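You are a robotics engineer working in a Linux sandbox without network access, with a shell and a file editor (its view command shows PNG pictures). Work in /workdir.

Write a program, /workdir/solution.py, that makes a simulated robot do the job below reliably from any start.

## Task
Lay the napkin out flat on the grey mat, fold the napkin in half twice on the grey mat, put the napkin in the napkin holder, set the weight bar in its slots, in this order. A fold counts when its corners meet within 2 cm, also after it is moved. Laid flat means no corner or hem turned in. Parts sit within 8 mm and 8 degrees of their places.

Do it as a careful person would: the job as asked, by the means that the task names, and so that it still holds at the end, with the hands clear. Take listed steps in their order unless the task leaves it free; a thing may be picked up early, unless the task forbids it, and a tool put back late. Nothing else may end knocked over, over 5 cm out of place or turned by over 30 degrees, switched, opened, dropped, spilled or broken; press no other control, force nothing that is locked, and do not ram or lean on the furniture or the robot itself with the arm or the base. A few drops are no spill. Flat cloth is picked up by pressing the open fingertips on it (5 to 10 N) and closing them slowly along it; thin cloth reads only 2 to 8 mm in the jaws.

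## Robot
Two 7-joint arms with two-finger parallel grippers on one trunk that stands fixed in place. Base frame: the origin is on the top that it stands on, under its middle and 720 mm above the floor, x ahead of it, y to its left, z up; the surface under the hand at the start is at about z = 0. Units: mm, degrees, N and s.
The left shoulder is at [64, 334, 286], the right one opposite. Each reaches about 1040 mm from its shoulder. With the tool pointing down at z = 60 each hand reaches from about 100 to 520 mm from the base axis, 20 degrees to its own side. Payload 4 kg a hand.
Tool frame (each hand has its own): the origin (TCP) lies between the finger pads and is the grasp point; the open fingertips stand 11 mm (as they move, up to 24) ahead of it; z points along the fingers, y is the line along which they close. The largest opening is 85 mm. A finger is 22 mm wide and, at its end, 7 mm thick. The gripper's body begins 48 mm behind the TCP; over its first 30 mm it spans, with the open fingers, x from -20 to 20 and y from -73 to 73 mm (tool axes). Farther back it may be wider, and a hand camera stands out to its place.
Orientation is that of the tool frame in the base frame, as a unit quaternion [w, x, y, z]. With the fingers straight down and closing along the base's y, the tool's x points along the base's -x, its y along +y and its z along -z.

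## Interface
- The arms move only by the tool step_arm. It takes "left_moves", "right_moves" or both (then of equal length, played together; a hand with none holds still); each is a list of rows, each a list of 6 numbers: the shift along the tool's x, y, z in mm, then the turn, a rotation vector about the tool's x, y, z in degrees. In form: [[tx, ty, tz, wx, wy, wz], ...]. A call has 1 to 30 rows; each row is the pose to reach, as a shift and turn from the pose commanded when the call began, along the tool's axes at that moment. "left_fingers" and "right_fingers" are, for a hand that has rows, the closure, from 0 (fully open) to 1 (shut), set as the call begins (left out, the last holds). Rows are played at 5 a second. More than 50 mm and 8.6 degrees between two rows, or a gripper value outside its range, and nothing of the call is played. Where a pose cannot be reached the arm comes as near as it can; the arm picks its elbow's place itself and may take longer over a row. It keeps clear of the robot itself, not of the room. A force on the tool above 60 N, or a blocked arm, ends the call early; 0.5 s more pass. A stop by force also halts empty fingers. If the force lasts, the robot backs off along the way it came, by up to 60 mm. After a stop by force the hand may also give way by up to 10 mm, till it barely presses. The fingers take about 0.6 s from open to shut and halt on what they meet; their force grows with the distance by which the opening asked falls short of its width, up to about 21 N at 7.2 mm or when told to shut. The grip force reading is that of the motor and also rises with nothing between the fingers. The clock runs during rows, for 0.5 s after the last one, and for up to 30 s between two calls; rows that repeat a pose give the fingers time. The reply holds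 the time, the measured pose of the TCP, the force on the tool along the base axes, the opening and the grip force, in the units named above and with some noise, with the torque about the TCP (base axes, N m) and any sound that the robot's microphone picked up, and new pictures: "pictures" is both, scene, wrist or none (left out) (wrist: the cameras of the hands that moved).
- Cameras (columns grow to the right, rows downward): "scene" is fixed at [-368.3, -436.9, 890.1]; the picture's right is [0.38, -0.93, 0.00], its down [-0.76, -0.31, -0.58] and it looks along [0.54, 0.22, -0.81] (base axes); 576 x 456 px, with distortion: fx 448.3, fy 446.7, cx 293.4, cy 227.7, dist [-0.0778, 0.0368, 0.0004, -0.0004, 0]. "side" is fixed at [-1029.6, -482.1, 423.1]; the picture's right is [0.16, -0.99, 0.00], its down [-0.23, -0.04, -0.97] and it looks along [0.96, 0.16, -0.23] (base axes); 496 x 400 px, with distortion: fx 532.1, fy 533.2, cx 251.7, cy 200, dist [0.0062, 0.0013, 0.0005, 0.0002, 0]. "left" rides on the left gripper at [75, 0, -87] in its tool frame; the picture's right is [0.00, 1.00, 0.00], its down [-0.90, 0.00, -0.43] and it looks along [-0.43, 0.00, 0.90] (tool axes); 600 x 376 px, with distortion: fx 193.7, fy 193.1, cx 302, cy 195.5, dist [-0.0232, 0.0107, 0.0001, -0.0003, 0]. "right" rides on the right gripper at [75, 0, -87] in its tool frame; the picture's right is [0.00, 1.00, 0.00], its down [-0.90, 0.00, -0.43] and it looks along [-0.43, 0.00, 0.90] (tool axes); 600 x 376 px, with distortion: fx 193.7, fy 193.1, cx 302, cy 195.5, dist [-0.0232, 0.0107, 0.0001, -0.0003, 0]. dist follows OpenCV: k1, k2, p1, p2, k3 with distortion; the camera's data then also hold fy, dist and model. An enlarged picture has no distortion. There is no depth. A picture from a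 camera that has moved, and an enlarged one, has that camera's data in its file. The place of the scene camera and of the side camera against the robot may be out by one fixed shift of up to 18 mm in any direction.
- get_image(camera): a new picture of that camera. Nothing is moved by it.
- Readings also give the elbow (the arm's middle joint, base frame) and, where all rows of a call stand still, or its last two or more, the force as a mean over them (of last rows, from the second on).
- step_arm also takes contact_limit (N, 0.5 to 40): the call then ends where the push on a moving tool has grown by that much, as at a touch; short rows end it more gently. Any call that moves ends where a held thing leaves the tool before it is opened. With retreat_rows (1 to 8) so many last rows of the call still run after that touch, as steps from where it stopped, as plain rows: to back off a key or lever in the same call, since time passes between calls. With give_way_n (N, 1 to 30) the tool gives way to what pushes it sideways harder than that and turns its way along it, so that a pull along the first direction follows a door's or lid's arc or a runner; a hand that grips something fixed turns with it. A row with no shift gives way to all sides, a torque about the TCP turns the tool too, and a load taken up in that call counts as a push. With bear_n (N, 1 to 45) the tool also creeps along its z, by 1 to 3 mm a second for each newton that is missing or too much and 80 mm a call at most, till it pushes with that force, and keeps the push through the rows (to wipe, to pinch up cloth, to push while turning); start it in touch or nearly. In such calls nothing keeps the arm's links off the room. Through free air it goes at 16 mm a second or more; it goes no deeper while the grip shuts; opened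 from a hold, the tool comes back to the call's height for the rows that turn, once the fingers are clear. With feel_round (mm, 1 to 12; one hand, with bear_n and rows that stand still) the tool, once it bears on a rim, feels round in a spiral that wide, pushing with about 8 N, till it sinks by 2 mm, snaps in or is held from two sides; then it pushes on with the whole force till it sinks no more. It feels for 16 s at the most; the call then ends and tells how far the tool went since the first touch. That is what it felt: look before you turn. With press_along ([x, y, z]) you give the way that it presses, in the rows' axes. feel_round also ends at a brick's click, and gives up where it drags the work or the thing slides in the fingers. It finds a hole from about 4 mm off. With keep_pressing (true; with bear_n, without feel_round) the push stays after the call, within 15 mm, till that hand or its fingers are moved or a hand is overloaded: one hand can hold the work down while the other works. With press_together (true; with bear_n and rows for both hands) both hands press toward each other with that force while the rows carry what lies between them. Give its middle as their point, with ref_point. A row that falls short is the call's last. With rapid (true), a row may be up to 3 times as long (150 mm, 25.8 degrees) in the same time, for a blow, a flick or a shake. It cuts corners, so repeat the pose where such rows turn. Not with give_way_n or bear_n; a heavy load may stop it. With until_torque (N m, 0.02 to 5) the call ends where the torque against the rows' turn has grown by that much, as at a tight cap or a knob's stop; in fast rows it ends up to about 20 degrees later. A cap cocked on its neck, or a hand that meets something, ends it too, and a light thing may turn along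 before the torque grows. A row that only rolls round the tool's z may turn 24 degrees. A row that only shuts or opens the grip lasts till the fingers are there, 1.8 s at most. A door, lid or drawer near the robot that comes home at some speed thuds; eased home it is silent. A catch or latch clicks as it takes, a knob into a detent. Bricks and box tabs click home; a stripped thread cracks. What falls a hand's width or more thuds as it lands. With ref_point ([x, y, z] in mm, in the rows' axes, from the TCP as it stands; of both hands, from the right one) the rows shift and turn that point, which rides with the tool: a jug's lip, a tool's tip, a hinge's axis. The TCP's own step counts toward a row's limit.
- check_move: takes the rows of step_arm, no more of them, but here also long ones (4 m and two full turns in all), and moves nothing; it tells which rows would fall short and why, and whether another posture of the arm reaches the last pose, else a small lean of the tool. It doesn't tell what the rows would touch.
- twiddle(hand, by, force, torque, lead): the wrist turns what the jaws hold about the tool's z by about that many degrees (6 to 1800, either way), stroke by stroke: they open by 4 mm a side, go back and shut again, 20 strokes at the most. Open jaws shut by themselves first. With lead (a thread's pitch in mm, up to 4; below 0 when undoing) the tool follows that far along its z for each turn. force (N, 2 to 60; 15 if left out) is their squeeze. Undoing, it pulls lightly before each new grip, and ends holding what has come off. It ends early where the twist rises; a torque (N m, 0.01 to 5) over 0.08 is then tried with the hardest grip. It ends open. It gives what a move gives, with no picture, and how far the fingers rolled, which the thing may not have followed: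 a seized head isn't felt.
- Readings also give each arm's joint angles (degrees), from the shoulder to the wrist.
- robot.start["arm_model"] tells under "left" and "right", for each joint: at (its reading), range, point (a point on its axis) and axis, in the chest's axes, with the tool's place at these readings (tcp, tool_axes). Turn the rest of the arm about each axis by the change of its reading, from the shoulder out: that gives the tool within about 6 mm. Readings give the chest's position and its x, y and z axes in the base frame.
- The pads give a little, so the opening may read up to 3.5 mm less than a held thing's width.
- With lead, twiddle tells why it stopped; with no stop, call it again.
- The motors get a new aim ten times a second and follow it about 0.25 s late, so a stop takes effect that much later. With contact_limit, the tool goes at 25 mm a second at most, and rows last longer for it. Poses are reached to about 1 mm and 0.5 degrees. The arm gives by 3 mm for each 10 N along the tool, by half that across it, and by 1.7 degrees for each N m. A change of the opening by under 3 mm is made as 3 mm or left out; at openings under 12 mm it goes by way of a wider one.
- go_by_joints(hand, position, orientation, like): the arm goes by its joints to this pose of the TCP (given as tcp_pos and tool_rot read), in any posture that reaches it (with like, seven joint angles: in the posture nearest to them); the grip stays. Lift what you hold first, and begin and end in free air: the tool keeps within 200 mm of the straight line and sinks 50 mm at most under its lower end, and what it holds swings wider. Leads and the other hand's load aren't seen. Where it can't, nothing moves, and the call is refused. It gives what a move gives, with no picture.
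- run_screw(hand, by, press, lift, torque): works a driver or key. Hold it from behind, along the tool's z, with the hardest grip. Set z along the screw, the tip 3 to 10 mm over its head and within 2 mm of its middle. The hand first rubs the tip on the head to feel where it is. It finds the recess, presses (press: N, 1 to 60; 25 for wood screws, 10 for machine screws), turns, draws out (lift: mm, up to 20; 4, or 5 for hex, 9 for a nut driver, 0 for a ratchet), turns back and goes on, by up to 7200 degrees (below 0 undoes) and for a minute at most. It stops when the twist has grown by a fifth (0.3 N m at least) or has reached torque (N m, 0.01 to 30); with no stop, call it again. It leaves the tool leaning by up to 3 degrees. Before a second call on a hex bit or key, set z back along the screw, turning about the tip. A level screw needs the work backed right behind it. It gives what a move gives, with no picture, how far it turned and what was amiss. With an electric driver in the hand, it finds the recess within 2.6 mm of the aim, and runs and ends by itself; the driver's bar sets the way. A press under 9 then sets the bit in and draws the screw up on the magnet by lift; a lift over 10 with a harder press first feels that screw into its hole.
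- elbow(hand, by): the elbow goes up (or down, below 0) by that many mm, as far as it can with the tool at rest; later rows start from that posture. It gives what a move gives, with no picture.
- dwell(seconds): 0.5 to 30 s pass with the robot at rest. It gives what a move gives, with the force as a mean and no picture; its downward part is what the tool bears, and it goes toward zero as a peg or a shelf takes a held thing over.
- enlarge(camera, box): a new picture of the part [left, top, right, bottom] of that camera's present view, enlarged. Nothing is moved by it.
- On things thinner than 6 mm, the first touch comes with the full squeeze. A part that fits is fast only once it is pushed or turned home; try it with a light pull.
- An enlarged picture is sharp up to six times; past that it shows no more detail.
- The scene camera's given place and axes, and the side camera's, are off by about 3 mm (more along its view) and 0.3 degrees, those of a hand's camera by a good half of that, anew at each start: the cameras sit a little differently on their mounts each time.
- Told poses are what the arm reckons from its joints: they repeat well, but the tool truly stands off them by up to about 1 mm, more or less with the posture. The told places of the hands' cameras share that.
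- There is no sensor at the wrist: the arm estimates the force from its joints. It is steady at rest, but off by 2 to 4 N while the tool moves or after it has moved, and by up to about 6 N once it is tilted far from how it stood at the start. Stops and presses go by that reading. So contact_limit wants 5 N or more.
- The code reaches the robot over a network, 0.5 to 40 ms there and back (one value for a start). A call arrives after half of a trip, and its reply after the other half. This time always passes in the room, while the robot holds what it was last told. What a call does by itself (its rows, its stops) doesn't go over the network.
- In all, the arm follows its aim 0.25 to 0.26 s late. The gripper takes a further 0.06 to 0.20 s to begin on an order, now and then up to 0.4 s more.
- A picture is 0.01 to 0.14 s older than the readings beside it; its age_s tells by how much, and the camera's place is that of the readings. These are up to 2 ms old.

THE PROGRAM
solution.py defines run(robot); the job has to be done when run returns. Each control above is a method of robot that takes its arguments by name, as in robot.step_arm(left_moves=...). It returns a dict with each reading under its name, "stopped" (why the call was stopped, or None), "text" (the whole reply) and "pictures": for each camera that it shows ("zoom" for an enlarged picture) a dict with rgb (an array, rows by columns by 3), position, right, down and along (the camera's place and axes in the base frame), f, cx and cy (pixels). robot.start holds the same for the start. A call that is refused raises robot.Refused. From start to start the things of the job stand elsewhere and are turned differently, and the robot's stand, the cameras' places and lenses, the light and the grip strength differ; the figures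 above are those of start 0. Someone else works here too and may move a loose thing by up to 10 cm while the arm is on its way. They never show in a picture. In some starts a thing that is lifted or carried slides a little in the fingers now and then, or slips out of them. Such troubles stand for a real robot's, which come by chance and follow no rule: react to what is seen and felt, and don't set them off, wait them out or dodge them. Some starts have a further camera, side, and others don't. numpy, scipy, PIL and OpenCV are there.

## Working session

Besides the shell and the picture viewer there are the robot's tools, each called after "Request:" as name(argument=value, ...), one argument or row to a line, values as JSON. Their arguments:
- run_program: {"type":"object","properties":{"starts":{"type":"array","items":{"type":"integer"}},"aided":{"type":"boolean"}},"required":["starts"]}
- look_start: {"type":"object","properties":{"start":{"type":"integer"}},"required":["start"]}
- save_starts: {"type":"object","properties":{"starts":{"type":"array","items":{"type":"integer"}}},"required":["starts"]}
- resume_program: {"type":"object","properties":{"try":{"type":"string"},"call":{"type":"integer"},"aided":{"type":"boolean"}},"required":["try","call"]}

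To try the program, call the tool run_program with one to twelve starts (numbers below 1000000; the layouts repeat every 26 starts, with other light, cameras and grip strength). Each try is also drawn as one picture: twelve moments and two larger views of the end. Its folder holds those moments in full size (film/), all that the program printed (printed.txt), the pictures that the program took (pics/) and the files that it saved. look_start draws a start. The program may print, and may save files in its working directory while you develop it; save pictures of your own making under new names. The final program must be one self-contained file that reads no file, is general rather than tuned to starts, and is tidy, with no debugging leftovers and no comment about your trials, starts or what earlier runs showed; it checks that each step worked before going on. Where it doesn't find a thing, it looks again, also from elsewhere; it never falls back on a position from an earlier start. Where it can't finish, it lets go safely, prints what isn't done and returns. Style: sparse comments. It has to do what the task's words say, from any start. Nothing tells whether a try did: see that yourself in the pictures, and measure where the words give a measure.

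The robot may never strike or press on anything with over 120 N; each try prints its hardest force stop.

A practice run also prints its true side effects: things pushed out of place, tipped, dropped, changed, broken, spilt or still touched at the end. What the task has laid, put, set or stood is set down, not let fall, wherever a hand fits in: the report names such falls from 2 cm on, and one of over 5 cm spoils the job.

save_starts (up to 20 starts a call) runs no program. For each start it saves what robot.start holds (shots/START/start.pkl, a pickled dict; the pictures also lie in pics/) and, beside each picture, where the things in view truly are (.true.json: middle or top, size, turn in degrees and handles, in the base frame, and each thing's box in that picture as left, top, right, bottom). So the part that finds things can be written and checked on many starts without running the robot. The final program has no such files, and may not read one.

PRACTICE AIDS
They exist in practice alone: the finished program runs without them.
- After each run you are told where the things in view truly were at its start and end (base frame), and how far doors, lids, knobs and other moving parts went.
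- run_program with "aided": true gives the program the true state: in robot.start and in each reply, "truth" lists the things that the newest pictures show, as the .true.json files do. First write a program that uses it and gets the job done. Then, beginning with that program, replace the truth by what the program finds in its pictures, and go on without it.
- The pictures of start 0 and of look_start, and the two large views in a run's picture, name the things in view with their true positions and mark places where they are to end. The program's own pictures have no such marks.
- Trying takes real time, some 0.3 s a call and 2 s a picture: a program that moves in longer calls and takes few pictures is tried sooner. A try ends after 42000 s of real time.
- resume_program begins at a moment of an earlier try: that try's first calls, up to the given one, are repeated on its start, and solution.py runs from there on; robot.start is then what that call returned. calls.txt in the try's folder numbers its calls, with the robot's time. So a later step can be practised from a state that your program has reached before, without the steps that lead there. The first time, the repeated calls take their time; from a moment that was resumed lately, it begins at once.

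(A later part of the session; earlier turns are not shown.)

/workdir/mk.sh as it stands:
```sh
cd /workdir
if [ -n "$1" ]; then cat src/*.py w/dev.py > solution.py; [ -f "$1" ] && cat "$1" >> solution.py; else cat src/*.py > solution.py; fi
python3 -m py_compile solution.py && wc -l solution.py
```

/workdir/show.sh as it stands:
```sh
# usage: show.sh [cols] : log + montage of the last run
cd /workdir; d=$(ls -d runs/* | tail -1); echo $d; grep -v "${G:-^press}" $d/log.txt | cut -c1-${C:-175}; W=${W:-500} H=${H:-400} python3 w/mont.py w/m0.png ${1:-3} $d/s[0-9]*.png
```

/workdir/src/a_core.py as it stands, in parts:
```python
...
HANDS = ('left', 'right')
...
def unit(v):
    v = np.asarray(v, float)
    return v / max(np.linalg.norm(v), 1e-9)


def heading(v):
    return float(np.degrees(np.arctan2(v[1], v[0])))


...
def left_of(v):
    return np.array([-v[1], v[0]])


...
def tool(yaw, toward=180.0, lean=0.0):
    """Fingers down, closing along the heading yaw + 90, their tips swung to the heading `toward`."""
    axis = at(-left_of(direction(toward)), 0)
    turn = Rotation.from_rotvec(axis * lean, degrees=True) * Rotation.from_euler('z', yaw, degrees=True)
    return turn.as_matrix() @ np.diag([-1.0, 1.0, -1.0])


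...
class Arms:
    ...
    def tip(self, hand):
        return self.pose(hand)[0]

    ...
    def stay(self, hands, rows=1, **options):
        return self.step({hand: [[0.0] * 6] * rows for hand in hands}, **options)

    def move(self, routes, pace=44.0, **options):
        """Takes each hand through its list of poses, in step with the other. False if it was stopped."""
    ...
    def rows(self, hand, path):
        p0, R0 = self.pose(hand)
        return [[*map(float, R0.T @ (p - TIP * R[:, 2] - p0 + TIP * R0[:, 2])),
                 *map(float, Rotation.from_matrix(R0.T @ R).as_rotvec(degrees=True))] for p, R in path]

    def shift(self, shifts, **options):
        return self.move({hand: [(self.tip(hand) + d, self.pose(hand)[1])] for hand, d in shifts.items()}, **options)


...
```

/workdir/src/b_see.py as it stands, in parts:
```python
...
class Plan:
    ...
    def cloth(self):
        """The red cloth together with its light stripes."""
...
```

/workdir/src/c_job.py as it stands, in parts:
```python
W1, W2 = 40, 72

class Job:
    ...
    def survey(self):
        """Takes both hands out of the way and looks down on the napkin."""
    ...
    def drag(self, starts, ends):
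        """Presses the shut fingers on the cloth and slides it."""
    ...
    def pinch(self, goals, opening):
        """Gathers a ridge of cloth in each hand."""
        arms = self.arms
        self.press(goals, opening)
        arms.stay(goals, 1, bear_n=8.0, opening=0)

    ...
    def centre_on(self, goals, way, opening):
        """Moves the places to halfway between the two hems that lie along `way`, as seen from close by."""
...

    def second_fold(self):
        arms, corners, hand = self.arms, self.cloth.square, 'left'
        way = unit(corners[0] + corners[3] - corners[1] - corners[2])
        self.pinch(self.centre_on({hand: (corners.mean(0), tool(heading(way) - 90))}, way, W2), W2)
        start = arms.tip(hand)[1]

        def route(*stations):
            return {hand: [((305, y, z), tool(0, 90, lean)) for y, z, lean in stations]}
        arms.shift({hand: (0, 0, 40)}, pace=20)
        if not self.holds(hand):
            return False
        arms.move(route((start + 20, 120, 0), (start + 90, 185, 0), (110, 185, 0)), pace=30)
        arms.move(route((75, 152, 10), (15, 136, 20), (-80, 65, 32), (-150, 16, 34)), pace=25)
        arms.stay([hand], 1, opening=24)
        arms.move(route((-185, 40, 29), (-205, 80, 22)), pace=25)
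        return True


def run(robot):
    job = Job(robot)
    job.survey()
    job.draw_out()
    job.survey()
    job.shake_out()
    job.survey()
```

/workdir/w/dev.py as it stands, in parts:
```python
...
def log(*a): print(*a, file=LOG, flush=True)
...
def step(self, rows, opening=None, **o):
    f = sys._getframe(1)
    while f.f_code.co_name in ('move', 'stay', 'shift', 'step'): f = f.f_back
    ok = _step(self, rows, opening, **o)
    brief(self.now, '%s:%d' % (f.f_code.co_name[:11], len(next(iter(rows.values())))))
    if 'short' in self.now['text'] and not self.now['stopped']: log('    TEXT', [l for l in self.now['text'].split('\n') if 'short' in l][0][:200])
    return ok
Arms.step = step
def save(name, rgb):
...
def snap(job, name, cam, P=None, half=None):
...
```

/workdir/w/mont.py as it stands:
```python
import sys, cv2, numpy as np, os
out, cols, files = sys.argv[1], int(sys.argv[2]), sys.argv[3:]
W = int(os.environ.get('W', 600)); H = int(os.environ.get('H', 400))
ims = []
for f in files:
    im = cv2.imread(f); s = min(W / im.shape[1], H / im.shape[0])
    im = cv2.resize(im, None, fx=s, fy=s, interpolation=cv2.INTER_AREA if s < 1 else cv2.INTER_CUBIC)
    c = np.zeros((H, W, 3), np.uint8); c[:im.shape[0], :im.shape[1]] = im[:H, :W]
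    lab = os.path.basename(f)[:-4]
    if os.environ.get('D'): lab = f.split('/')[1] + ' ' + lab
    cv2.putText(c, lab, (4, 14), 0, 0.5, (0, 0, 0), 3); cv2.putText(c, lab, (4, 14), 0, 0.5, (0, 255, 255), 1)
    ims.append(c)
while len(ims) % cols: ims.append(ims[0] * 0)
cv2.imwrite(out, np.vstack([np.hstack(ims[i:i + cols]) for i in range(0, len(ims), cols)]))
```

```bash
cd /workdir && G=zzz C=200 sh show.sh 2
```

```text
runs/024_start12
survey:1         t98.8 r65 l[330,131,388] F[-1,1,2] w85.2 r[422,-560,268] F[-1,0,0] w85.2 | [[224,96,2],[220,-277,1],[225,-286,1],[225,94,1]] 0.52 15.0
   SEEN area 0.501 corners [[226, 96], [220, -274], [407, -287], [408, 82]] len [369.0, 188.0, 369.0, 183.0] square [[224, 96], [215, -286], [408, -289], [409, 87]]
hover:12         t101.9 r68 l[312,-99,75] F[1,3,2] w72.4 r[421,-560,268] F[-1,0,0] w85.2 | [[224,96,2],[220,-277,1],[225,-286,1],[225,94,1]] 0.52 15.0
   EXTENT [-182.8  192.8] len 375.6 [ 311.6 -280.9] [316.6  94.7]
press:4          t103.3 r69 l[314,-92,-6] F[1,1,2] w72.4 r[422,-560,268] F[-1,0,0] w85.2 | [[224,96,2],[220,-277,1],[225,-286,1],[225,94,1]] 0.52 15.0
press:2          t104.2 r72 l[315,-93,-7] F[1,2,7] w72.8 r[422,-560,268] F[-1,0,0] w85.2 | [[224,96,2],[220,-277,1],[225,-286,1],[225,94,1]] 0.52 15.0
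pinch:1          t109.7 r101 l[315,-93,2] F[0,2,8] w2.8 r[422,-560,268] F[-1,0,1] w85.2 | [[224,67,1],[225,-248,2],[227,-268,1],[225,69,1]] 0.44 32.0
second_fold:2    t110.6 r106 l[314,-92,39] F[0,2,1] w2.8 r[422,-560,268] F[-1,0,1] w85.2 | [[221,53,1],[224,-239,2],[227,-263,1],[222,55,1]] 0.41 69.0
second_fold:11   t113.3 r122 l[306,110,186] F[0,2,-1] w2.8 r[421,-560,268] F[-1,0,1] w85.2 | [[253,132,15],[251,110,18],[241,83,1],[254,126,14]] 0.09 214.0
second_fold:14   t116.6 r146 l[304,-150,15] F[2,1,3] w2.8 r[421,-560,268] F[0,0,0] w85.2 | [[220,12,10],[223,-7,1],[237,-6,1],[220,12,8]] 0.24 38.0
second_fold:1    t117.8 r151 l[305,-150,15] F[1,0,2] w23.6 r[421,-560,268] F[0,0,0] w85.2 | [[220,12,10],[223,-7,1],[237,-6,1],[220,13,7]] 0.24 34.0
second_fold:4    t119.1 r155 l[305,-196,63] F[0,1,-1] w23.6 r[421,-560,268] F[0,0,0] w85.2 | [[220,12,10],[223,-7,1],[237,-6,1],[220,13,7]] 0.24 33.0
    TEXT left hand out of reach, approached as far as the arm can: row 4 (row 4: the arm would meet the other arm; short by 20.0 mm and 3.0 degrees)
survey:13        t120.3 r156 l[305,-195,63] F[2,0,3] w85.2 r[421,-560,268] F[0,0,0] w85.2 | [[220,12,10],[223,-7,1],[237,-6,1],[220,13,7]] 0.24 33.0
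    TEXT left hand out of reach, approached as far as the arm can: row 1 (row 1: the arm would meet the other arm; short by 35.0 mm and 7.0 degrees)
   SEEN area 0.243 corners [[221, 28], [206, -150], [353, -161], [398, 31]] len [179.0, 147.0, 197.0, 177.0] square [[218, 28], [206, -150], [356, -149], [403, 21]]
```

View /workdir/w/m0.png

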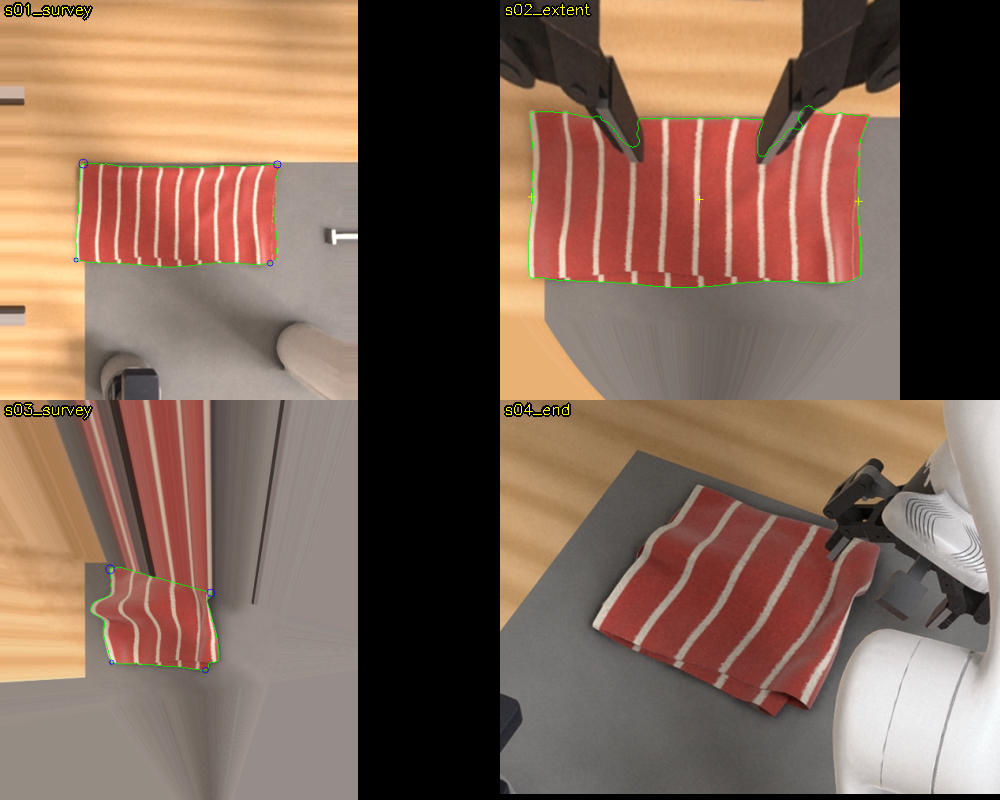

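```bash
cd /workdir
python3 - <<'E'
import pickle
s=pickle.load(open('/workdir/shots/0/start.pkl','rb'))
for h in ('left','right'):
    m=s['arm_model'][h]
    print(h,[ (j['at'],j['range']) for j in m['joints']] if 'joints' in m else m)
E
cat > w/e1.py <<'E'

def chk(job, name, routes):
    arms=job.arms; kw={}
    for h,r in routes.items(): kw[h+'_moves']=arms.rows(h,[(np.array(p,float),R) for p,R in r])
    try: t=job.robot.check_move(**kw)['text']
    except Exception as e: t='REF '+str(e)
    log(name, '::', t.replace('\n',' | ')[:420])
def run(robot):
    job=Job(robot); arms=job.arms
    arms.move({'left':[((330,150,250),tool(0))],'right':[((380,-300,250),tool(0))]})
    for gap in (140,120,100):
        chk(job,'Y both90 gap%d'%gap,{'left':[((300,100,250),tool(90)),((300,-95+gap/2,5),tool(90))],'right':[((300,-300,250),tool(90)),((300,-95-gap/2,5),tool(90))]})
        chk(job,'Y out gap%d'%gap,{'left':[((300,100,250),tool(-90)),((300,-95+gap/2,5),tool(-90))],'right':[((300,-300,250),tool(90)),((300,-95-gap/2,5),tool(90))]})
        chk(job,'Y out lean10 gap%d'%gap,{'left':[((300,100,250),tool(-90)),((300,-95+gap/2,5),tool(-90,270,10))],'right':[((300,-300,250),tool(90)),((300,-95-gap/2,5),tool(90,90,10))]})
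    for gap in (140,120):
      for lean in (0,10):
        chk(job,'X rnear gap%d lean%d'%(gap,lean),{'left':[((400,150,250),tool(90)),((450,100,250),tool(179)),((313+gap/2,-95,5),tool(179,180,lean))],'right':[((300,-300,250),tool(0)),((300,-200,250),tool(0)),((313-gap/2,-95,5),tool(0,0,lean))]})
        chk(job,'X lnear gap%d lean%d'%(gap,lean),{'right':[((400,-300,250),tool(90)),((450,-300,250),tool(179)),((313+gap/2,-95,5),tool(179,180,lean))],'left':[((300,150,250),tool(0)),((250,100,250),tool(0)),((313-gap/2,-95,5),tool(0,0,lean))]})
        chk(job,'X lnear same gap%d lean%d'%(gap,lean),{'right':[((400,-300,250),tool(0)),((450,-300,250),tool(0)),((313+gap/2,-95,5),tool(0,180,lean))],'left':[((300,150,250),tool(0)),((250,100,250),tool(0)),((313-gap/2,-95,5),tool(0,0,lean))]})
    # does the lower layer follow a press-drag?
    job.drag({'left':(np.array([250,60.]),tool(0))},{'left':((250,100),tool(0))})
    arms.stay(['left'],1,pictures='scene')
E
sh mk.sh w/e1.py
```

```text
left {'at': [42.74, 49.56, 4.19, 42.66, -3.2, 87.83, 140.11], 'range': [[-175.0, 175.0], [-126.0, 126.0], [-175.0, 175.0], [2.0, 145.0], [-175.0, 175.0], [-117.0, 117.0], [-175.0, 175.0]], 'point': [[60.0, 330.0, -128.3], [63.6, 333.9, 0.0], [185.6, 230.0, 136.5], [299.1, 116.4, 272.6], [454.8, -22.1, 264.5], [535.8, -90.1, 260.5], [535.8, -90.3, 93.1]], 'axis': [[0.0, 0.0, -1.0], [0.6787, 0.7344, 0.0], [0.559, -0.5165, 0.6487], [0.6421, 0.7646, 0.0556], [0.7666, -0.6411, -0.0373], [0.6415, 0.7671, -0.0001], [0.0003, -0.0005, -1.0]], 'slides': [False, False, False, False, False, False, False], 'tcp': [535.8, -90.4, -49.0], 'tool_axes': [[-1.0, 0.0002, -0.0003], [0.0002, 1.0, -0.0005], [0.0003, -0.0005, -1.0]]}
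right {'at': [-2.48, 17.48, 37.07, 88.17, -10.64, 77.96, -139.67], 'range': [[-175.0, 175.0], [-126.0, 126.0], [-175.0, 175.0], [2.0, 145.0], [-175.0, 175.0], [-117.0, 117.0], [-175.0, 175.0]], 'point': [[60.0, -330.0, -128.3], [59.8, -335.4, 0.0], [122.6, -344.5, 200.7], [189.6, -342.3, 400.2], [348.5, -469.8, 355.5], [427.4, -536.9, 333.3], [427.4, -536.8, 165.9]], 'axis': [[0.0, 0.0, 1.0], [0.0433, 0.9991, 0.0], [-0.3001, 0.013, -0.9538], [0.6089, 0.7723, -0.181], [-0.7435, 0.6352, 0.209], [0.6495, 0.7604, -0.0005], [0.0006, 0.0001, 1.0]], 'slides': [False, False, False, False, False, False, False], 'tcp': [427.3, -536.8, 23.8], 'tool_axes': [[-1.0, 0.0031, 0.0006], [0.0031, 1.0, -0.0001], [-0.0006, -0.0001, -1.0]]}
538 solution.py
```

Request:
resume_program(
  try="023_start12",
  call=56,
  aided=true,
)

```text
start 12: the program ran to its end; ended at 108 s after 28 calls; force stops 0; side effects: none; picture: runs/025_start12/film.png
truly, at the start (base frame, mm): napkin middle [193.0, -150.0, 11.0], its own corners [[129.0, 37.0, 1.0], [25.0, -216.0, 1.0], [153.0, -303.0, 2.0], [294.0, -48.0, 3.0]], 53% lying open; grey mat top [182.0, -180.0, 0.0], turned -90.0 degrees; napkin holder top [100.0, -580.0, 4.0], turned -90.0 degrees; weight bar middle [278.0, -510.0, 17.0], turned 93.0 degrees; napkin holder middle [100.0, -580.0, 21.0], turned -90.0 degrees
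truly, at the end (base frame, mm): napkin middle [305.0, -63.0, 2.0], its own corners [[226.0, 134.0, 2.0], [205.0, -241.0, 1.0], [209.0, -250.0, 1.0], [226.0, 131.0, 1.0]], 51% lying open; grey mat top [182.0, -180.0, 0.0], turned -90.0 degrees; napkin holder top [100.0, -580.0, 4.0], turned -90.0 degrees; weight bar middle [278.0, -510.0, 17.0], turned 93.0 degrees; plate rack leaflet middle [404.0, 120.0, -172.0], turned -90.0 degrees
```

```bash
cd /workdir && d=$(ls -d runs/* | tail -1); cut -c1-460 $d/log.txt
```

```text
run:12           t101.0 r2 l[331,149,250] F[0,2,1] w85.2 r[379,-300,251] F[0,2,0] w85.2 | [[224,96,2],[220,-277,1],[225,-286,1],[225,94,1]] 0.52 15.0
Y both90 gap140 :: every row is in reach
Y out gap140 :: every row is in reach
Y out lean10 gap140 :: every row is in reach
Y both90 gap120 :: every row is in reach
Y out gap120 :: every row is in reach
Y out lean10 gap120 :: every row is in reach
Y both90 gap100 :: every row is in reach
Y out gap100 :: every row is in reach
Y out lean10 gap100 :: every row is in reach
X rnear gap140 lean0 :: every row is in reach
X lnear gap140 lean0 :: every row is in reach
X lnear same gap140 lean0 :: right hand would fall short: row 3 (row 3: the arm would meet the other arm; short by 13.0 mm and 0.0 degrees; another posture of the arm reaches the last pose)
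X rnear gap140 lean10 :: every row is in reach
X lnear gap140 lean10 :: every row is in reach
X lnear same gap140 lean10 :: left hand would fall short: row 3 (row 3: the arm would meet the other arm; short by 192.0 mm and 6.0 degrees; another posture of the arm reaches the last pose)
X rnear gap120 lean0 :: every row is in reach
X lnear gap120 lean0 :: every row is in reach
X lnear same gap120 lean0 :: right hand would fall short: row 3 (row 3: the arm would meet the other arm; short by 23.0 mm and 0.0 degrees; another posture of the arm reaches the last pose)
X rnear gap120 lean10 :: every row is in reach
X lnear gap120 lean10 :: every row is in reach
X lnear same gap120 lean10 :: right hand would fall short: row 3 (row 3: the arm would meet the other arm; short by 13.0 mm and 0.0 degrees; another posture of the arm reaches the last pose)
hover:5          t102.7 r8 l[250,60,74] F[0,2,0] w0.0 r[379,-300,251] F[0,2,-1] w85.2 | [[224,96,2],[220,-277,1],[225,-286,1],[225,94,1]] 0.52 15.0
press:3          t104.0 r10 l[250,60,2] F[-1,0,7] w0.0 r[379,-300,251] F[0,2,-1] w85.2 | [[224,95,2],[220,-277,1],[225,-286,1],[225,92,1]] 0.52 15.0
press:2          t104.9 r13 l[251,60,2] F[0,1,9] w0.0 r[379,-300,251] F[0,2,-1] w85.2 | [[224,95,2],[220,-277,1],[225,-286,1],[225,92,1]] 0.52 15.0
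drag:3           t106.0 r17 l[250,98,2] F[1,-2,7] w0.0 r[379,-300,251] F[0,2,-1] w85.2 | [[225,134,2],[205,-241,1],[209,-250,1],[226,131,1]] 0.51 15.0
drag:2           t106.9 r19 l[251,101,70] F[0,1,2] w0.0 r[379,-300,251] F[0,2,0] w85.2 | [[226,134,2],[205,-241,1],[209,-250,1],[226,131,1]] 0.51 14.0
run:1            t107.7 r20 l[251,100,70] F[1,1,1] w0.0 r[379,-300,251] F[0,2,-1] w85.2 | [[226,134,2],[205,-241,1],[209,-250,1],[226,131,1]] 0.51 14.0
```

```bash
cd /workdir
cat > w/e1.py <<'E'

def go(job, name, routes):
    arms=job.arms
    arms.move({h:[(np.array(p,float),R) for p,R in r] for h,r in routes.items()})
    err={h:np.linalg.norm(arms.tip(h)-r[-1][0]).round() for h,r in routes.items()}
    log('>>',name,err, [np.round(arms.now[h+'_joint angles']).astype(int).tolist() for h in HANDS])
def run(robot):
    job=Job(robot); arms=job.arms
    z=60
    go(job,'home',{'left':[((330,150,250),tool(0))],'right':[((380,-300,250),tool(0))]})
    go(job,'Y0',{'left':[((300,50,z),tool(90))],'right':[((300,-240,z),tool(90))]})
    for gap in (180,160,140,120):
        go(job,'Y both90 %d'%gap,{'left':[((300,-95+gap/2,z),tool(90))],'right':[((300,-95-gap/2,z),tool(90))]})
    for gap in (140,120,100):
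        go(job,'Y both90 lean8 %d'%gap,{'left':[((300,-95+gap/2,z),tool(90,270,8))],'right':[((300,-95-gap/2,z),tool(90,90,8))]})
    snap(job,'Y','scene')
    go(job,'Y0',{'left':[((300,50,z),tool(90))],'right':[((300,-240,z),tool(90))]})
    go(job,'Y0',{'left':[((300,50,z),tool(0)),((300,50,z),tool(-89))],'right':[((300,-240,z),tool(90))]})
    for gap in (160,140,120,100):
        go(job,'Y out %d'%gap,{'left':[((300,-95+gap/2,z),tool(-90))],'right':[((300,-95-gap/2,z),tool(90))]})
    snap(job,'Yout','scene')
    go(job,'home',{'left':[((330,150,150),tool(0))],'right':[((380,-300,150),tool(0))]})
    go(job,'X0',{'left':[((240,100,z),tool(0))],'right':[((390,-280,z),tool(90)),((390,-280,z),tool(179))]})
    for gap in (180,160,140,120):
        go(job,'X lnear %d'%gap,{'left':[((313-gap/2,-95,z),tool(0))],'right':[((313+gap/2,-95,z),tool(180))]})
    snap(job,'Xl','scene')
    for y,l in ((-200,0),(-280,0),(-280,10),(-100,25),(-15,35)):
        go(job,'X lnear lay+ %d %d'%(y,l),{'left':[((243,y,z),tool(0,270,l))],'right':[((383,y,z),tool(180,270,l))]})
    for y,l in ((0,0),(100,0),(-50,25),(-150,33)):
        go(job,'X lnear lay- %d %d'%(y,l),{'left':[((243,y,z),tool(0,90,l))],'right':[((383,y,z),tool(180,90,l))]})
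    go(job,'X0',{'left':[((240,100,z),tool(0))],'right':[((390,-280,z),tool(179))]})
    go(job,'X0',{'left':[((390,100,z),tool(90)),((390,100,z),tool(179))],'right':[((390,-280,z),tool(90)),((280,-200,z),tool(0))]})
    for gap in (180,160,140,120):
        go(job,'X rnear %d'%gap,{'right':[((313-gap/2,-95,z),tool(0))],'left':[((313+gap/2,-95,z),tool(180))]})
    snap(job,'Xr','scene')
    for y,l in ((-200,15),(-280,20),(-100,25),(-15,35)):
        go(job,'X rnear lay+ %d %d'%(y,l),{'right':[((243,y,z),tool(0,270,l))],'left':[((383,y,z),tool(180,270,l))]})
    for y,l in ((0,0),(100,0),(-50,25),(-150,33)):
        go(job,'X rnear lay- %d %d'%(y,l),{'right':[((243,y,z),tool(0,90,l))],'left':[((383,y,z),tool(180,90,l))]})
E
sh mk.sh w/e1.py
```

```text
555 solution.py
```

Request:
resume_program(
  try="023_start12",
  call=56,
  aided=true,
)

```text
start 12: the program ran to its end; ended at 174 s after 48 calls; force stops 0; side effects: none; picture: runs/026_start12/film.png
truly, at the start (base frame, mm): napkin middle [193.0, -150.0, 11.0], its own corners [[129.0, 37.0, 1.0], [25.0, -216.0, 1.0], [153.0, -303.0, 2.0], [294.0, -48.0, 3.0]], 53% lying open; grey mat top [182.0, -180.0, 0.0], turned -90.0 degrees; napkin holder top [100.0, -580.0, 4.0], turned -90.0 degrees; weight bar middle [278.0, -510.0, 17.0], turned 93.0 degrees; napkin holder middle [100.0, -580.0, 21.0], turned -90.0 degrees
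truly, at the end (base frame, mm): napkin middle [311.0, -96.0, 2.0], its own corners [[224.0, 96.0, 2.0], [220.0, -277.0, 1.0], [225.0, -286.0, 1.0], [225.0, 94.0, 1.0]], 52% lying open; grey mat top [182.0, -180.0, 0.0], turned -90.0 degrees; napkin holder top [100.0, -580.0, 4.0], turned -90.0 degrees; weight bar middle [278.0, -510.0, 17.0], turned 93.0 degrees; plate rack leaflet middle [404.0, 120.0, -172.0], turned -90.0 degrees
```

```bash
cd /workdir && d=$(ls -d runs/* | tail -1); grep -v '^go:' $d/log.txt | sed 's/np.float64//g; s/hand out of reach, approached as far as the arm can//' | cut -c1-170;  W=500 H=400 python3 w/mont.py w/m0.png 2 $d/s[0-9]*.png
```

```text
>> home {'left': (1.0), 'right': (1.0)} [[-16, 10, -56, 107, 9, 68, 136], [74, 35, 107, 110, -33, 82, -139]]
>> Y0 {'left': (1.0), 'right': (1.0)} [[33, 30, -22, 118, 20, 34, 22], [64, 27, 59, 140, -44, 34, -59]]
>> Y both90 180 {'left': (0.0), 'right': (2.0)} [[39, 34, -22, 110, 19, 39, 18], [74, 30, 58, 136, -45, 36, -70]]
>> Y both90 160 {'left': (1.0), 'right': (1.0)} [[40, 35, -22, 109, 19, 40, 17], [76, 30, 58, 135, -45, 37, -72]]
>> Y both90 140 {'left': (4.0), 'right': (2.0)} [[40, 35, -22, 109, 19, 39, 17], [76, 30, 58, 135, -46, 37, -73]]
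>> Y both90 120 {'left': (9.0), 'right': (6.0)} [[38, 35, -23, 110, 19, 36, 18], [74, 29, 56, 135, -48, 36, -71]]
>> Y both90 lean8 140 {'left': (8.0), 'right': (7.0)} [[38, 34, -23, 110, 18, 35, 18], [70, 27, 53, 137, -52, 36, -65]]
>> Y both90 lean8 120 {'left': (4.0), 'right': (2.0)} [[37, 34, -24, 112, 18, 31, 19], [68, 27, 52, 137, -54, 35, -63]]
>> Y both90 lean8 100 {'left': (3.0), 'right': (2.0)} [[35, 34, -25, 113, 17, 29, 20], [66, 27, 50, 137, -56, 36, -60]]
>> Y0 {'left': (5.0), 'right': (3.0)} [[35, 31, -22, 116, 20, 38, 20], [68, 27, 60, 140, -42, 34, -63]]
>> Y0 {'left': (1.0), 'right': (0.0)} [[6, 50, -68, 117, 58, 56, 163], [65, 27, 59, 140, -44, 34, -60]]
>> Y out 160 {'left': (1.0), 'right': (0.0)} [[16, 53, -66, 108, 57, 60, 164], [75, 30, 58, 135, -45, 36, -72]]
>> Y out 140 {'left': (1.0), 'right': (0.0)} [[17, 54, -66, 106, 56, 61, 164], [76, 30, 58, 134, -45, 38, -74]]
>> Y out 120 {'left': (1.0), 'right': (0.0)} [[18, 54, -65, 105, 56, 62, 164], [79, 32, 59, 133, -46, 39, -75]]
>> Y out 100 {'left': (2.0), 'right': (2.0)} [[20, 54, -65, 104, 57, 62, 164], [79, 32, 59, 133, -46, 39, -76]]
>> home {'left': (3.0), 'right': (4.0)} [[-13, 25, -63, 118, 28, 54, 115], [67, 38, 92, 122, -42, 66, -134]]
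>> X0 {'left': (0.0), 'right': (1.0)} [[16, 31, -48, 131, 42, 35, 85], [30, 26, 28, 126, -23, 32, 14]]
>> X lnear 180 {'left': (1.0), 'right': (1.0)} [[41, 44, -44, 102, 40, 51, 76], [53, 34, 27, 111, -23, 40, -13]]
>> X lnear 160 {'left': (1.0), 'right': (1.0)} [[40, 45, -45, 100, 39, 52, 78], [53, 33, 26, 112, -23, 40, -12]]
>> X lnear 140 {'left': (1.0), 'right': (1.0)} [[39, 46, -44, 99, 39, 52, 79], [55, 32, 27, 114, -22, 39, -14]]
>> X lnear 120 {'left': (1.0), 'right': (1.0)} [[38, 46, -45, 99, 40, 52, 80], [56, 32, 27, 116, -22, 38, -15]]
>> X lnear lay+ -200 0 {'left': (2.0), 'right': (1.0)} [[49, 54, -43, 78, 39, 63, 82], [42, 28, 27, 124, -23, 33, 2]]
>> X lnear lay+ -280 0 {'left': (1.0), 'right': (1.0)} [[58, 62, -42, 57, 38, 72, 87], [28, 26, 26, 127, -22, 32, 14]]
>> X lnear lay+ -280 10 {'left': (2.0), 'right': (1.0)} [[51, 57, -43, 73, 41, 55, 82], [44, 29, 36, 126, -13, 33, -1]]
>> X lnear lay+ -100 25 {'left': (2.0), 'right': (1.0)} [[16, 96, -111, 124, 103, 94, 44], [73, 48, 40, 96, -10, 62, -33]]
    TEXT right : row 1 (row 1: the arm would meet the other arm; short by 37.0 mm and 4.0 degrees)
>> X lnear lay+ -15 35 {'left': (43.0), 'right': (78.0)} [[9, 99, -112, 134, 104, 93, 42], [74, 49, 40, 95, -10, 62, -34]]
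>> X lnear lay- 0 0 {'left': (1.0), 'right': (1.0)} [[17, 83, -102, 116, 78, 98, 46], [65, 38, 30, 102, -26, 46, -22]]
>> X lnear lay- 100 0 {'left': (1.0), 'right': (1.0)} [[5, 83, -107, 131, 74, 97, 42], [70, 47, 30, 85, -26, 56, -33]]
>> X lnear lay- -50 25 {'left': (1.0), 'right': (1.0)} [[39, 72, -74, 80, 59, 102, 65], [17, 32, -8, 123, -53, 24, 25]]
>> X lnear lay- -150 33 {'left': (1.0), 'right': (1.0)} [[61, 76, -53, 40, 50, 112, 87], [-12, 34, -14, 129, -58, 30, 53]]
>> X0 {'left': (1.0), 'right': (1.0)} [[4, 45, -72, 131, 61, 51, 62], [23, 26, 19, 126, -16, 31, 7]]
>> X0 {'left': (0.0), 'right': (2.0)} [[16, 34, -27, 112, 24, 40, -56], [82, 34, 73, 140, -54, 42, -147]]
>> X rnear 180 {'right': (1.0), 'left': (1.0)} [[37, 48, -25, 82, 23, 55, -68], [107, 42, 77, 135, -56, 51, -170]]
>> X rnear 160 {'right': (1.0), 'left': (1.0)} [[38, 47, -25, 84, 22, 54, -69], [105, 42, 77, 134, -56, 51, -169]]
>> X rnear 140 {'right': (1.0), 'left': (0.0)} [[39, 46, -25, 85, 23, 54, -70], [103, 42, 76, 133, -57, 51, -167]]
>> X rnear 120 {'right': (1.0), 'left': (1.0)} [[39, 46, -25, 86, 22, 53, -71], [101, 42, 76, 132, -56, 52, -167]]
>> X rnear lay+ -200 15 {'right': (1.0), 'left': (1.0)} [[38, 50, -29, 81, 20, 42, -69], [103, 53, 86, 136, -48, 56, -163]]
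>> X rnear lay+ -280 20 {'right': (1.0), 'left': (1.0)} [[44, 55, -28, 71, 19, 41, -70], [95, 51, 88, 144, -46, 47, -152]]
    TEXT right : row 3 (row 3: the arm would meet the robot's body; short by 23.0 mm and 1.0 degrees)
>> X rnear lay+ -100 25 {'right': (94.0), 'left': (72.0)} [[29, 47, -33, 95, 21, 26, -66], [106, 64, 89, 131, -47, 66, -168]]
    TEXT right : row 1 (row 1: the arm would meet the robot's body; short by 37.0 mm and 2.0 degrees)
>> X rnear lay+ -15 35 {'right': (180.0), 'left': (126.0)} [[22, 46, -36, 102, 20, 20, -63], [106, 64, 89, 131, -47, 66, -168]]
    TEXT right : row 1 (row 1: the arm would meet the robot's body; short by 37.0 mm and 5.0 degrees)
>> X rnear lay- 0 0 {'right': (194.0), 'left': (113.0)} [[23, 44, -34, 102, 20, 25, -63], [106, 64, 89, 131, -47, 66, -168]]
    TEXT right : row 1 (row 1: the arm would meet the robot's body; short by 41.0 mm and 3.0 degrees)
>> X rnear lay- 100 0 {'right': (294.0), 'left': (183.0)} [[22, 42, -33, 104, 20, 28, -62], [106, 64, 89, 131, -47, 66, -168]]
    TEXT right : row 7 (row 7: joint 4 at its end (1 is at the shoulder); short by 11.0 mm and 4.0 degrees)
>> X rnear lay- -50 25 {'right': (12.0), 'left': (2.0)} [[50, 57, -19, 66, 27, 84, -72], [88, 37, 70, 145, -84, 53, -131]]
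    TEXT right : row 1 (row 1: joint 4 at its end (1 is at the shoulder); short by 30.0 mm and 4.0 degrees)
>> X rnear lay- -150 33 {'right': (86.0), 'left': (67.0)} [[43, 70, -52, 53, 53, 102, -84], [80, 30, 56, 145, -85, 42, -131]]
```

```bash
cd /workdir && d=$(ls -d runs/* | tail -1); grep '^go:' $d/log.txt | sed -n 3,16p | cut -c1-110
```

```text
go:2             t105.0 r5 l[300,-5,60] F[-2,1,1] w85.2 r[301,-184,60] F[-1,-1,1] w85.2 | [[224,96,2],[220,-27
go:1             t105.7 r6 l[299,-15,60] F[-1,1,2] w85.2 r[299,-176,60] F[0,-1,0] w85.2 | [[224,96,2],[220,-27
go:1             t106.4 r6 l[300,-21,59] F[0,10,2] w85.2 r[300,-167,61] F[0,-10,-2] w85.2 | [[224,96,2],[220,-
go:1             t107.1 r7 l[300,-27,58] F[1,30,2] w85.2 r[300,-161,61] F[0,-29,-1] w85.2 | [[224,96,2],[220,-
go:1             t107.8 r7 l[300,-33,61] F[-1,10,1] w85.2 r[300,-158,60] F[2,-8,3] w85.2 | [[224,96,2],[220,-2
go:1             t108.5 r8 l[300,-39,61] F[0,2,-1] w85.2 r[299,-154,59] F[1,-2,2] w85.2 | [[224,96,2],[220,-27
go:1             t109.3 r9 l[301,-42,61] F[0,10,2] w85.2 r[301,-147,60] F[0,-11,0] w85.2 | [[224,96,2],[220,-2
go:3             t110.5 r10 l[300,46,63] F[0,2,2] w85.2 r[300,-238,62] F[0,0,0] w85.2 | [[224,96,2],[220,-277,
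go:24            t115.8 r13 l[299,50,60] F[0,2,0] w85.2 r[300,-240,60] F[0,0,0] w85.2 | [[224,96,2],[220,-277,
go:2             t116.9 r14 l[300,-15,60] F[0,2,2] w85.2 r[300,-175,60] F[0,0,1] w85.2 | [[224,96,2],[220,-277
go:1             t117.7 r15 l[300,-25,60] F[1,1,1] w85.2 r[300,-165,60] F[-1,0,0] w85.2 | [[224,96,2],[220,-27
go:1             t118.4 r16 l[300,-35,61] F[0,2,0] w85.2 r[300,-155,60] F[-1,-1,1] w85.2 | [[224,96,2],[220,-2
go:1             t119.1 r16 l[300,-43,60] F[-1,7,2] w85.2 r[299,-147,60] F[0,-7,-2] w85.2 | [[224,96,2],[220,-
go:12            t122.1 r19 l[331,147,151] F[0,1,1] w85.2 r[380,-297,152] F[0,-1,-1] w85.2 | [[224,96,2],[220,
```

View /workdir/w/m0.png

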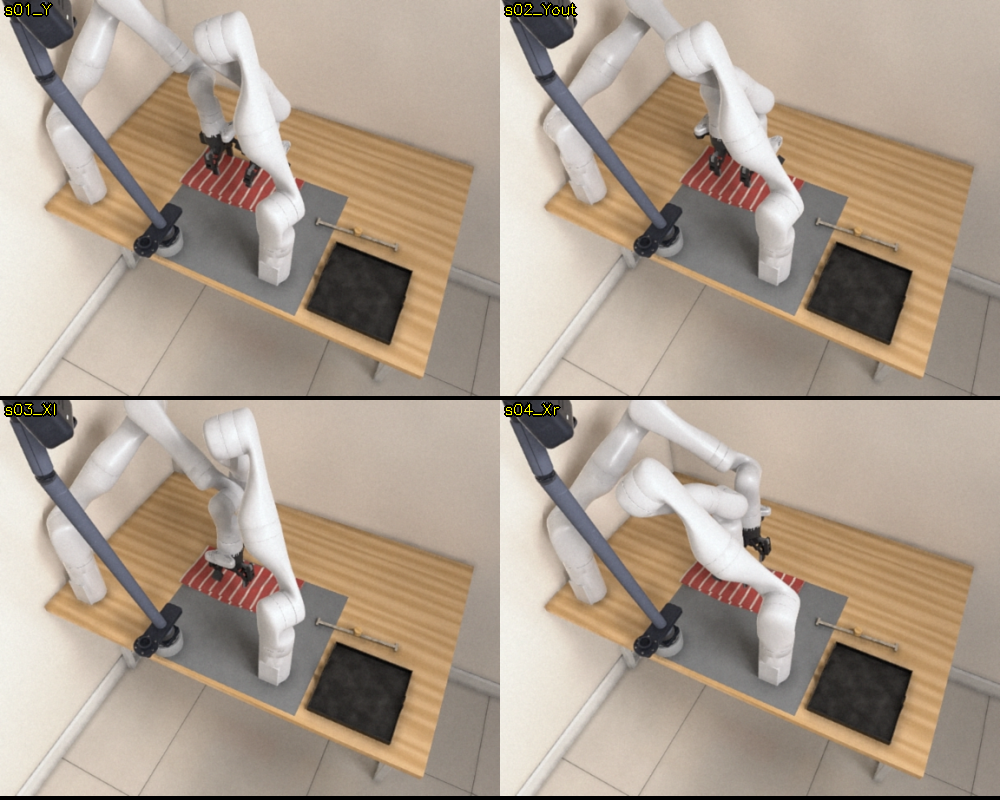

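```bash
cd /workdir && d=$(ls -d runs/* | tail -1); grep '^go:' $d/log.txt | sed -n 17,30p | cut -c1-100
python3 - <<'E'
s=open('/workdir/src/c_job.py').read()
a=s.index("    def second_fold(self):"); b=s.index("def run(robot)")
s=s[:a]+'''    def second_fold(self):
        arms, corners = self.arms, self.cloth.square
        middles = {'left': (corners[0] + corners[1]) / 2, 'right': (corners[2] + corners[3]) / 2}
        line = unit(middles['right'] - middles['left'])
        goals = {hand: (middles[hand] + side * 24 * line, tool(heading(line) + 90 - 90 * side))
                 for hand, side in zip(HANDS, (1, -1))}
        arms.move({'left': [((240, 100, 200), tool(0))],
                   'right': [((400, -400, 250), tool(90)), ((400, -280, 200), tool(179))]})
        self.pinch(self.centre_on(goals, left_of(line), W2), W2)
        half = np.linalg.norm(arms.tip('left') - arms.tip('right')) / 2
        start = arms.tip('left')[1]

        def both(*stations):
            return {hand: [((310 - side * half, y, z), tool(90 - 90 * side, 90, lean)) for y, z, lean in stations]
                    for hand, side in zip(HANDS, (1, -1))}
        arms.shift({hand: (0, 0, 40) for hand in HANDS}, pace=20)
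        if not all(map(self.holds, HANDS)):
            return False
        arms.move(both((start + 20, 130, 0), (start + 90, 195, 0), (105, 195, 5)), pace=30)
        arms.move(both((75, 166, 10), (15, 150, 20), (-85, 70, 30), (-152, 15, 33)), pace=25)
        arms.stay(HANDS, 1, opening=18)
        arms.move(both((-180, 40, 27), (-190, 80, 15)), pace=25)
        arms.move({'left': [((240, 0, 200), tool(0))],
                   'right': [((400, -300, 200), tool(179)), ((400, -400, 250), tool(90))]})
        return True


'''+s[b:]
s=s.replace("W1, W2 = 40, 72","W1, W2 = 40, 42")
open('/workdir/src/c_job.py','w').write(s)
d=open('/workdir/w/dev.py').read()
d=d.replace("    return ok\nArms.step","    if f.f_code.co_name == 'pinch' and PT: log('    TEXT', self.now['text'].replace('\\n', ' | ')[:PT])\n    return ok\nPT = 0\nArms.step")
open('/workdir/w/dev.py','w').write(d)
E
cat > w/e1.py <<'E'
PT=300
def run(robot):
    job=Job(robot)
    job.survey()
    job.second_fold(); job.survey()
    snap(job,'end','scene',(300,-90,0),200)
E
sh mk.sh w/e1.py
```

```text
go:24            t127.4 r22 l[240,100,60] F[1,0,2] w85.2 r[391,-281,60] F[-1,0,0] w85.2 | [[224,96,2
go:5             t129.7 r24 l[223,-95,60] F[-2,1,2] w85.2 r[403,-95,60] F[-2,0,0] w85.2 | [[224,96,2
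go:1             t131.1 r25 l[232,-94,60] F[2,3,0] w85.2 r[393,-95,60] F[0,1,1] w85.2 | [[224,96,2],
go:1             t131.8 r26 l[243,-96,60] F[0,3,0] w85.2 r[383,-96,60] F[-1,-1,0] w85.2 | [[224,96,2
go:1             t132.5 r26 l[252,-95,60] F[-1,0,1] w85.2 r[373,-94,61] F[-1,0,-1] w85.2 | [[224,96,
go:3             t134.4 r28 l[244,-200,61] F[0,1,0] w85.2 r[382,-200,59] F[0,0,0] w85.2 | [[224,96,2
go:2             t136.1 r29 l[242,-280,60] F[1,0,-1] w85.2 r[384,-279,60] F[1,2,0] w85.2 | [[224,96,
go:2             t137.8 r30 l[243,-281,59] F[0,3,0] w85.2 r[383,-281,60] F[-1,1,1] w85.2 | [[224,96,
go:5             t141.7 r33 l[242,-100,62] F[-2,0,0] w85.2 r[383,-99,59] F[-1,-2,0] w85.2 | [[224,96
go:2             t142.4 r34 l[243,-58,60] F[-2,2,0] w85.2 r[383,-93,59] F[-1,-1,1] w85.2 | [[224,96,
go:4             t143.9 r35 l[243,0,61] F[0,1,0] w85.2 r[383,0,60] F[0,-1,-3] w85.2 | [[224,96,2],[2
go:3             t145.0 r35 l[243,101,60] F[0,-3,2] w85.2 r[382,100,59] F[-1,-1,2] w85.2 | [[224,96,
go:4             t147.5 r37 l[244,-50,59] F[0,0,1] w85.2 r[383,-49,59] F[0,3,-1] w85.2 | [[224,96,2]
go:3             t148.8 r38 l[243,-150,59] F[-1,1,1] w85.2 r[382,-151,60] F[-1,-1,-3] w85.2 | [[224,
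533 solution.py
```

Request:
resume_program(
  try="023_start12",
  call=56,
  aided=true,
)

```text
start 12: the program ran to its end; ended at 129 s after 17 calls; force stops 0; side effects: none; picture: runs/027_start12/film.png
truly, at the start (base frame, mm): napkin middle [193.0, -150.0, 11.0], its own corners [[129.0, 37.0, 1.0], [25.0, -216.0, 1.0], [153.0, -303.0, 2.0], [294.0, -48.0, 3.0]], 53% lying open; grey mat top [182.0, -180.0, 0.0], turned -90.0 degrees; napkin holder top [100.0, -580.0, 4.0], turned -90.0 degrees; weight bar middle [278.0, -510.0, 17.0], turned 93.0 degrees; napkin holder middle [100.0, -580.0, 21.0], turned -90.0 degrees
truly, at the end (base frame, mm): napkin middle [356.0, -50.0, 7.0], its own corners [[208.0, 13.0, 1.0], [225.0, 18.0, 1.0], [421.0, -31.0, 1.0], [454.0, 76.0, 1.0]], 34% lying open; grey mat top [182.0, -180.0, 0.0], turned -90.0 degrees; napkin holder top [100.0, -580.0, 4.0], turned -90.0 degrees; weight bar middle [278.0, -510.0, 17.0], turned 93.0 degrees; napkin holder middle [100.0, -580.0, 21.0], turned -90.0 degrees
```

```bash
cd /workdir && G=zzz C=320 sh show.sh 3
```

```text
runs/027_start12
survey:1         t98.8 r1 l[330,131,387] F[-1,1,2] w85.2 r[422,-560,269] F[-1,0,0] w85.2 | [[224,96,2],[220,-277,1],[225,-286,1],[225,94,1]] 0.52 15.0
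   SEEN area 0.501 corners [[222, 91], [220, -274], [402, -292], [407, 82]] len [365.0, 184.0, 374.0, 185.0] square [[222, 96], [216, -286], [407, -284], [409, 88]]
second_fold:24   t104.2 r5 l[240,100,200] F[2,3,3] w85.2 r[400,-280,201] F[0,-1,1] w85.2 | [[224,96,2],[220,-277,1],[225,-286,1],[225,94,1]] 0.52 15.0
hover:6          t106.7 r8 l[244,-94,75] F[0,0,1] w42.0 r[383,-98,75] F[0,1,-1] w42.4 | [[224,96,2],[220,-277,1],[225,-286,1],[225,94,1]] 0.52 15.0
   EXTENT [-188.8  194.2] len 382.9 [ 239.7 -284.1] [246.3  98.8]
   EXTENT [-186.6  193.3] len 379.9 [ 381.  -284.4] [387.5  95.5]
press:4          t108.2 r10 l[242,-92,0] F[0,3,1] w42.0 r[384,-95,0] F[-1,-2,2] w42.4 | [[224,94,2],[221,-276,1],[226,-285,1],[225,92,1]] 0.51 15.0
press:2          t109.1 r15 l[242,-92,0] F[-1,4,11] w42.8 r[384,-95,0] F[-1,-2,7] w42.8 | [[224,94,2],[221,-276,1],[226,-285,1],[225,92,1]] 0.51 15.0
pinch:1          t111.6 r32 l[243,-93,2] F[1,3,7] w2.0 r[385,-94,2] F[0,-2,9] w2.0 | [[219,76,2],[225,-264,2],[238,-282,1],[230,84,1]] 0.46 25.0
    TEXT time: 111.6 | left_tcp_pos: [243.0, -92.8, 25.6] | left_tool_rot: [-0.001, 0.011, 1.0, 0.002] | left_wrist_force: [0.6, 3.1, 7.2] | left_torque: [-0.21, -0.04, 0.12] | left_grip_width: 2.0 | left_finger_force: 23.5 | left_joint angles: [43.1, 49.6, -37.3, 102.2, 42.2, 43.4, 78.5] | left_elbow: [297.
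second_fold:2    t113.2 r42 l[242,-92,37] F[1,1,0] w2.0 r[384,-95,39] F[1,-1,0] w2.0 | [[220,69,2],[226,-257,2],[238,-276,1],[231,78,1]] 0.46 55.0
second_fold:12   t116.3 r62 l[238,105,195] F[-1,3,1] w2.0 r[382,105,195] F[0,0,0] w2.0 | [[216,116,25],[231,105,20],[413,12,1],[379,149,1]] 0.13 211.0
second_fold:15   t120.0 r87 l[239,-152,15] F[1,0,2] w2.0 r[382,-152,15] F[0,1,-2] w2.0 | [[208,13,1],[225,18,1],[421,-31,1],[453,76,3]] 0.33 56.0
second_fold:1    t120.9 r92 l[239,-152,15] F[1,0,2] w18.0 r[382,-152,15] F[0,1,-2] w18.0 | [[208,13,1],[225,18,1],[421,-31,1],[454,76,1]] 0.33 49.0
second_fold:4    t122.3 r96 l[238,-190,80] F[0,0,0] w18.0 r[381,-189,80] F[0,-1,-2] w18.0 | [[208,13,1],[225,18,1],[421,-31,1],[454,76,1]] 0.34 49.0
second_fold:18   t126.4 r99 l[241,-1,200] F[0,1,1] w18.0 r[400,-400,251] F[-1,2,0] w18.0 | [[208,13,1],[225,18,1],[421,-31,1],[454,76,1]] 0.34 49.0
survey:12        t129.3 r102 l[330,132,388] F[-2,0,2] w85.2 r[421,-561,267] F[0,0,-1] w85.2 | [[208,13,1],[225,18,1],[421,-31,1],[454,76,1]] 0.34 49.0
   SEEN area 0.330 corners [[209, 13], [224, -167], [404, -162], [452, 74]] len [181.0, 180.0, 242.0, 251.0] square [[205, 15], [222, -171], [397, -170], [457, 77]]
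```

View /workdir/w/m0.png

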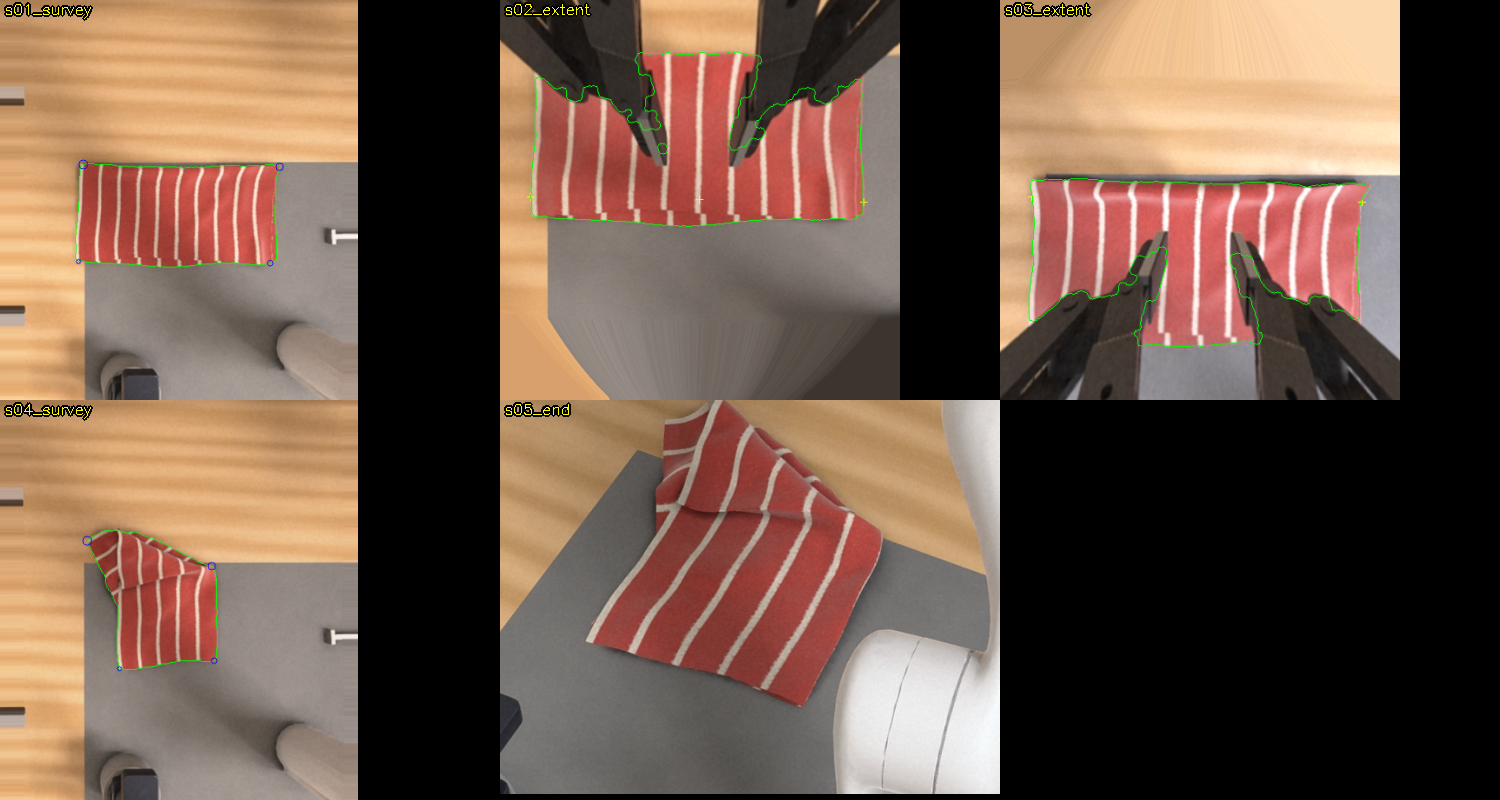

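```bash
cd /workdir && cat runs/027_start12/calls.txt | sed -n 56,66p
cat > w/e1.py <<'E'

def run(robot):
    job=Job(robot); arms=job.arms
    for w in (38,34,30,26,22,18,14,0):
        arms.stay(HANDS,1,bear_n=8.0,opening=w)
    arms.shift({hand: (0, 0, 40) for hand in HANDS}, pace=20)
E
sh mk.sh w/e1.py
```

```text
56 98.1 s enlarge
57 98.8 s step_arm
58 98.8 s enlarge
59 104.2 s step_arm
60 106.7 s step_arm
61 108.2 s step_arm
62 109.1 s step_arm
63 111.6 s step_arm
64 113.2 s step_arm
65 116.3 s step_arm
66 120.0 s step_arm
533 solution.py
```

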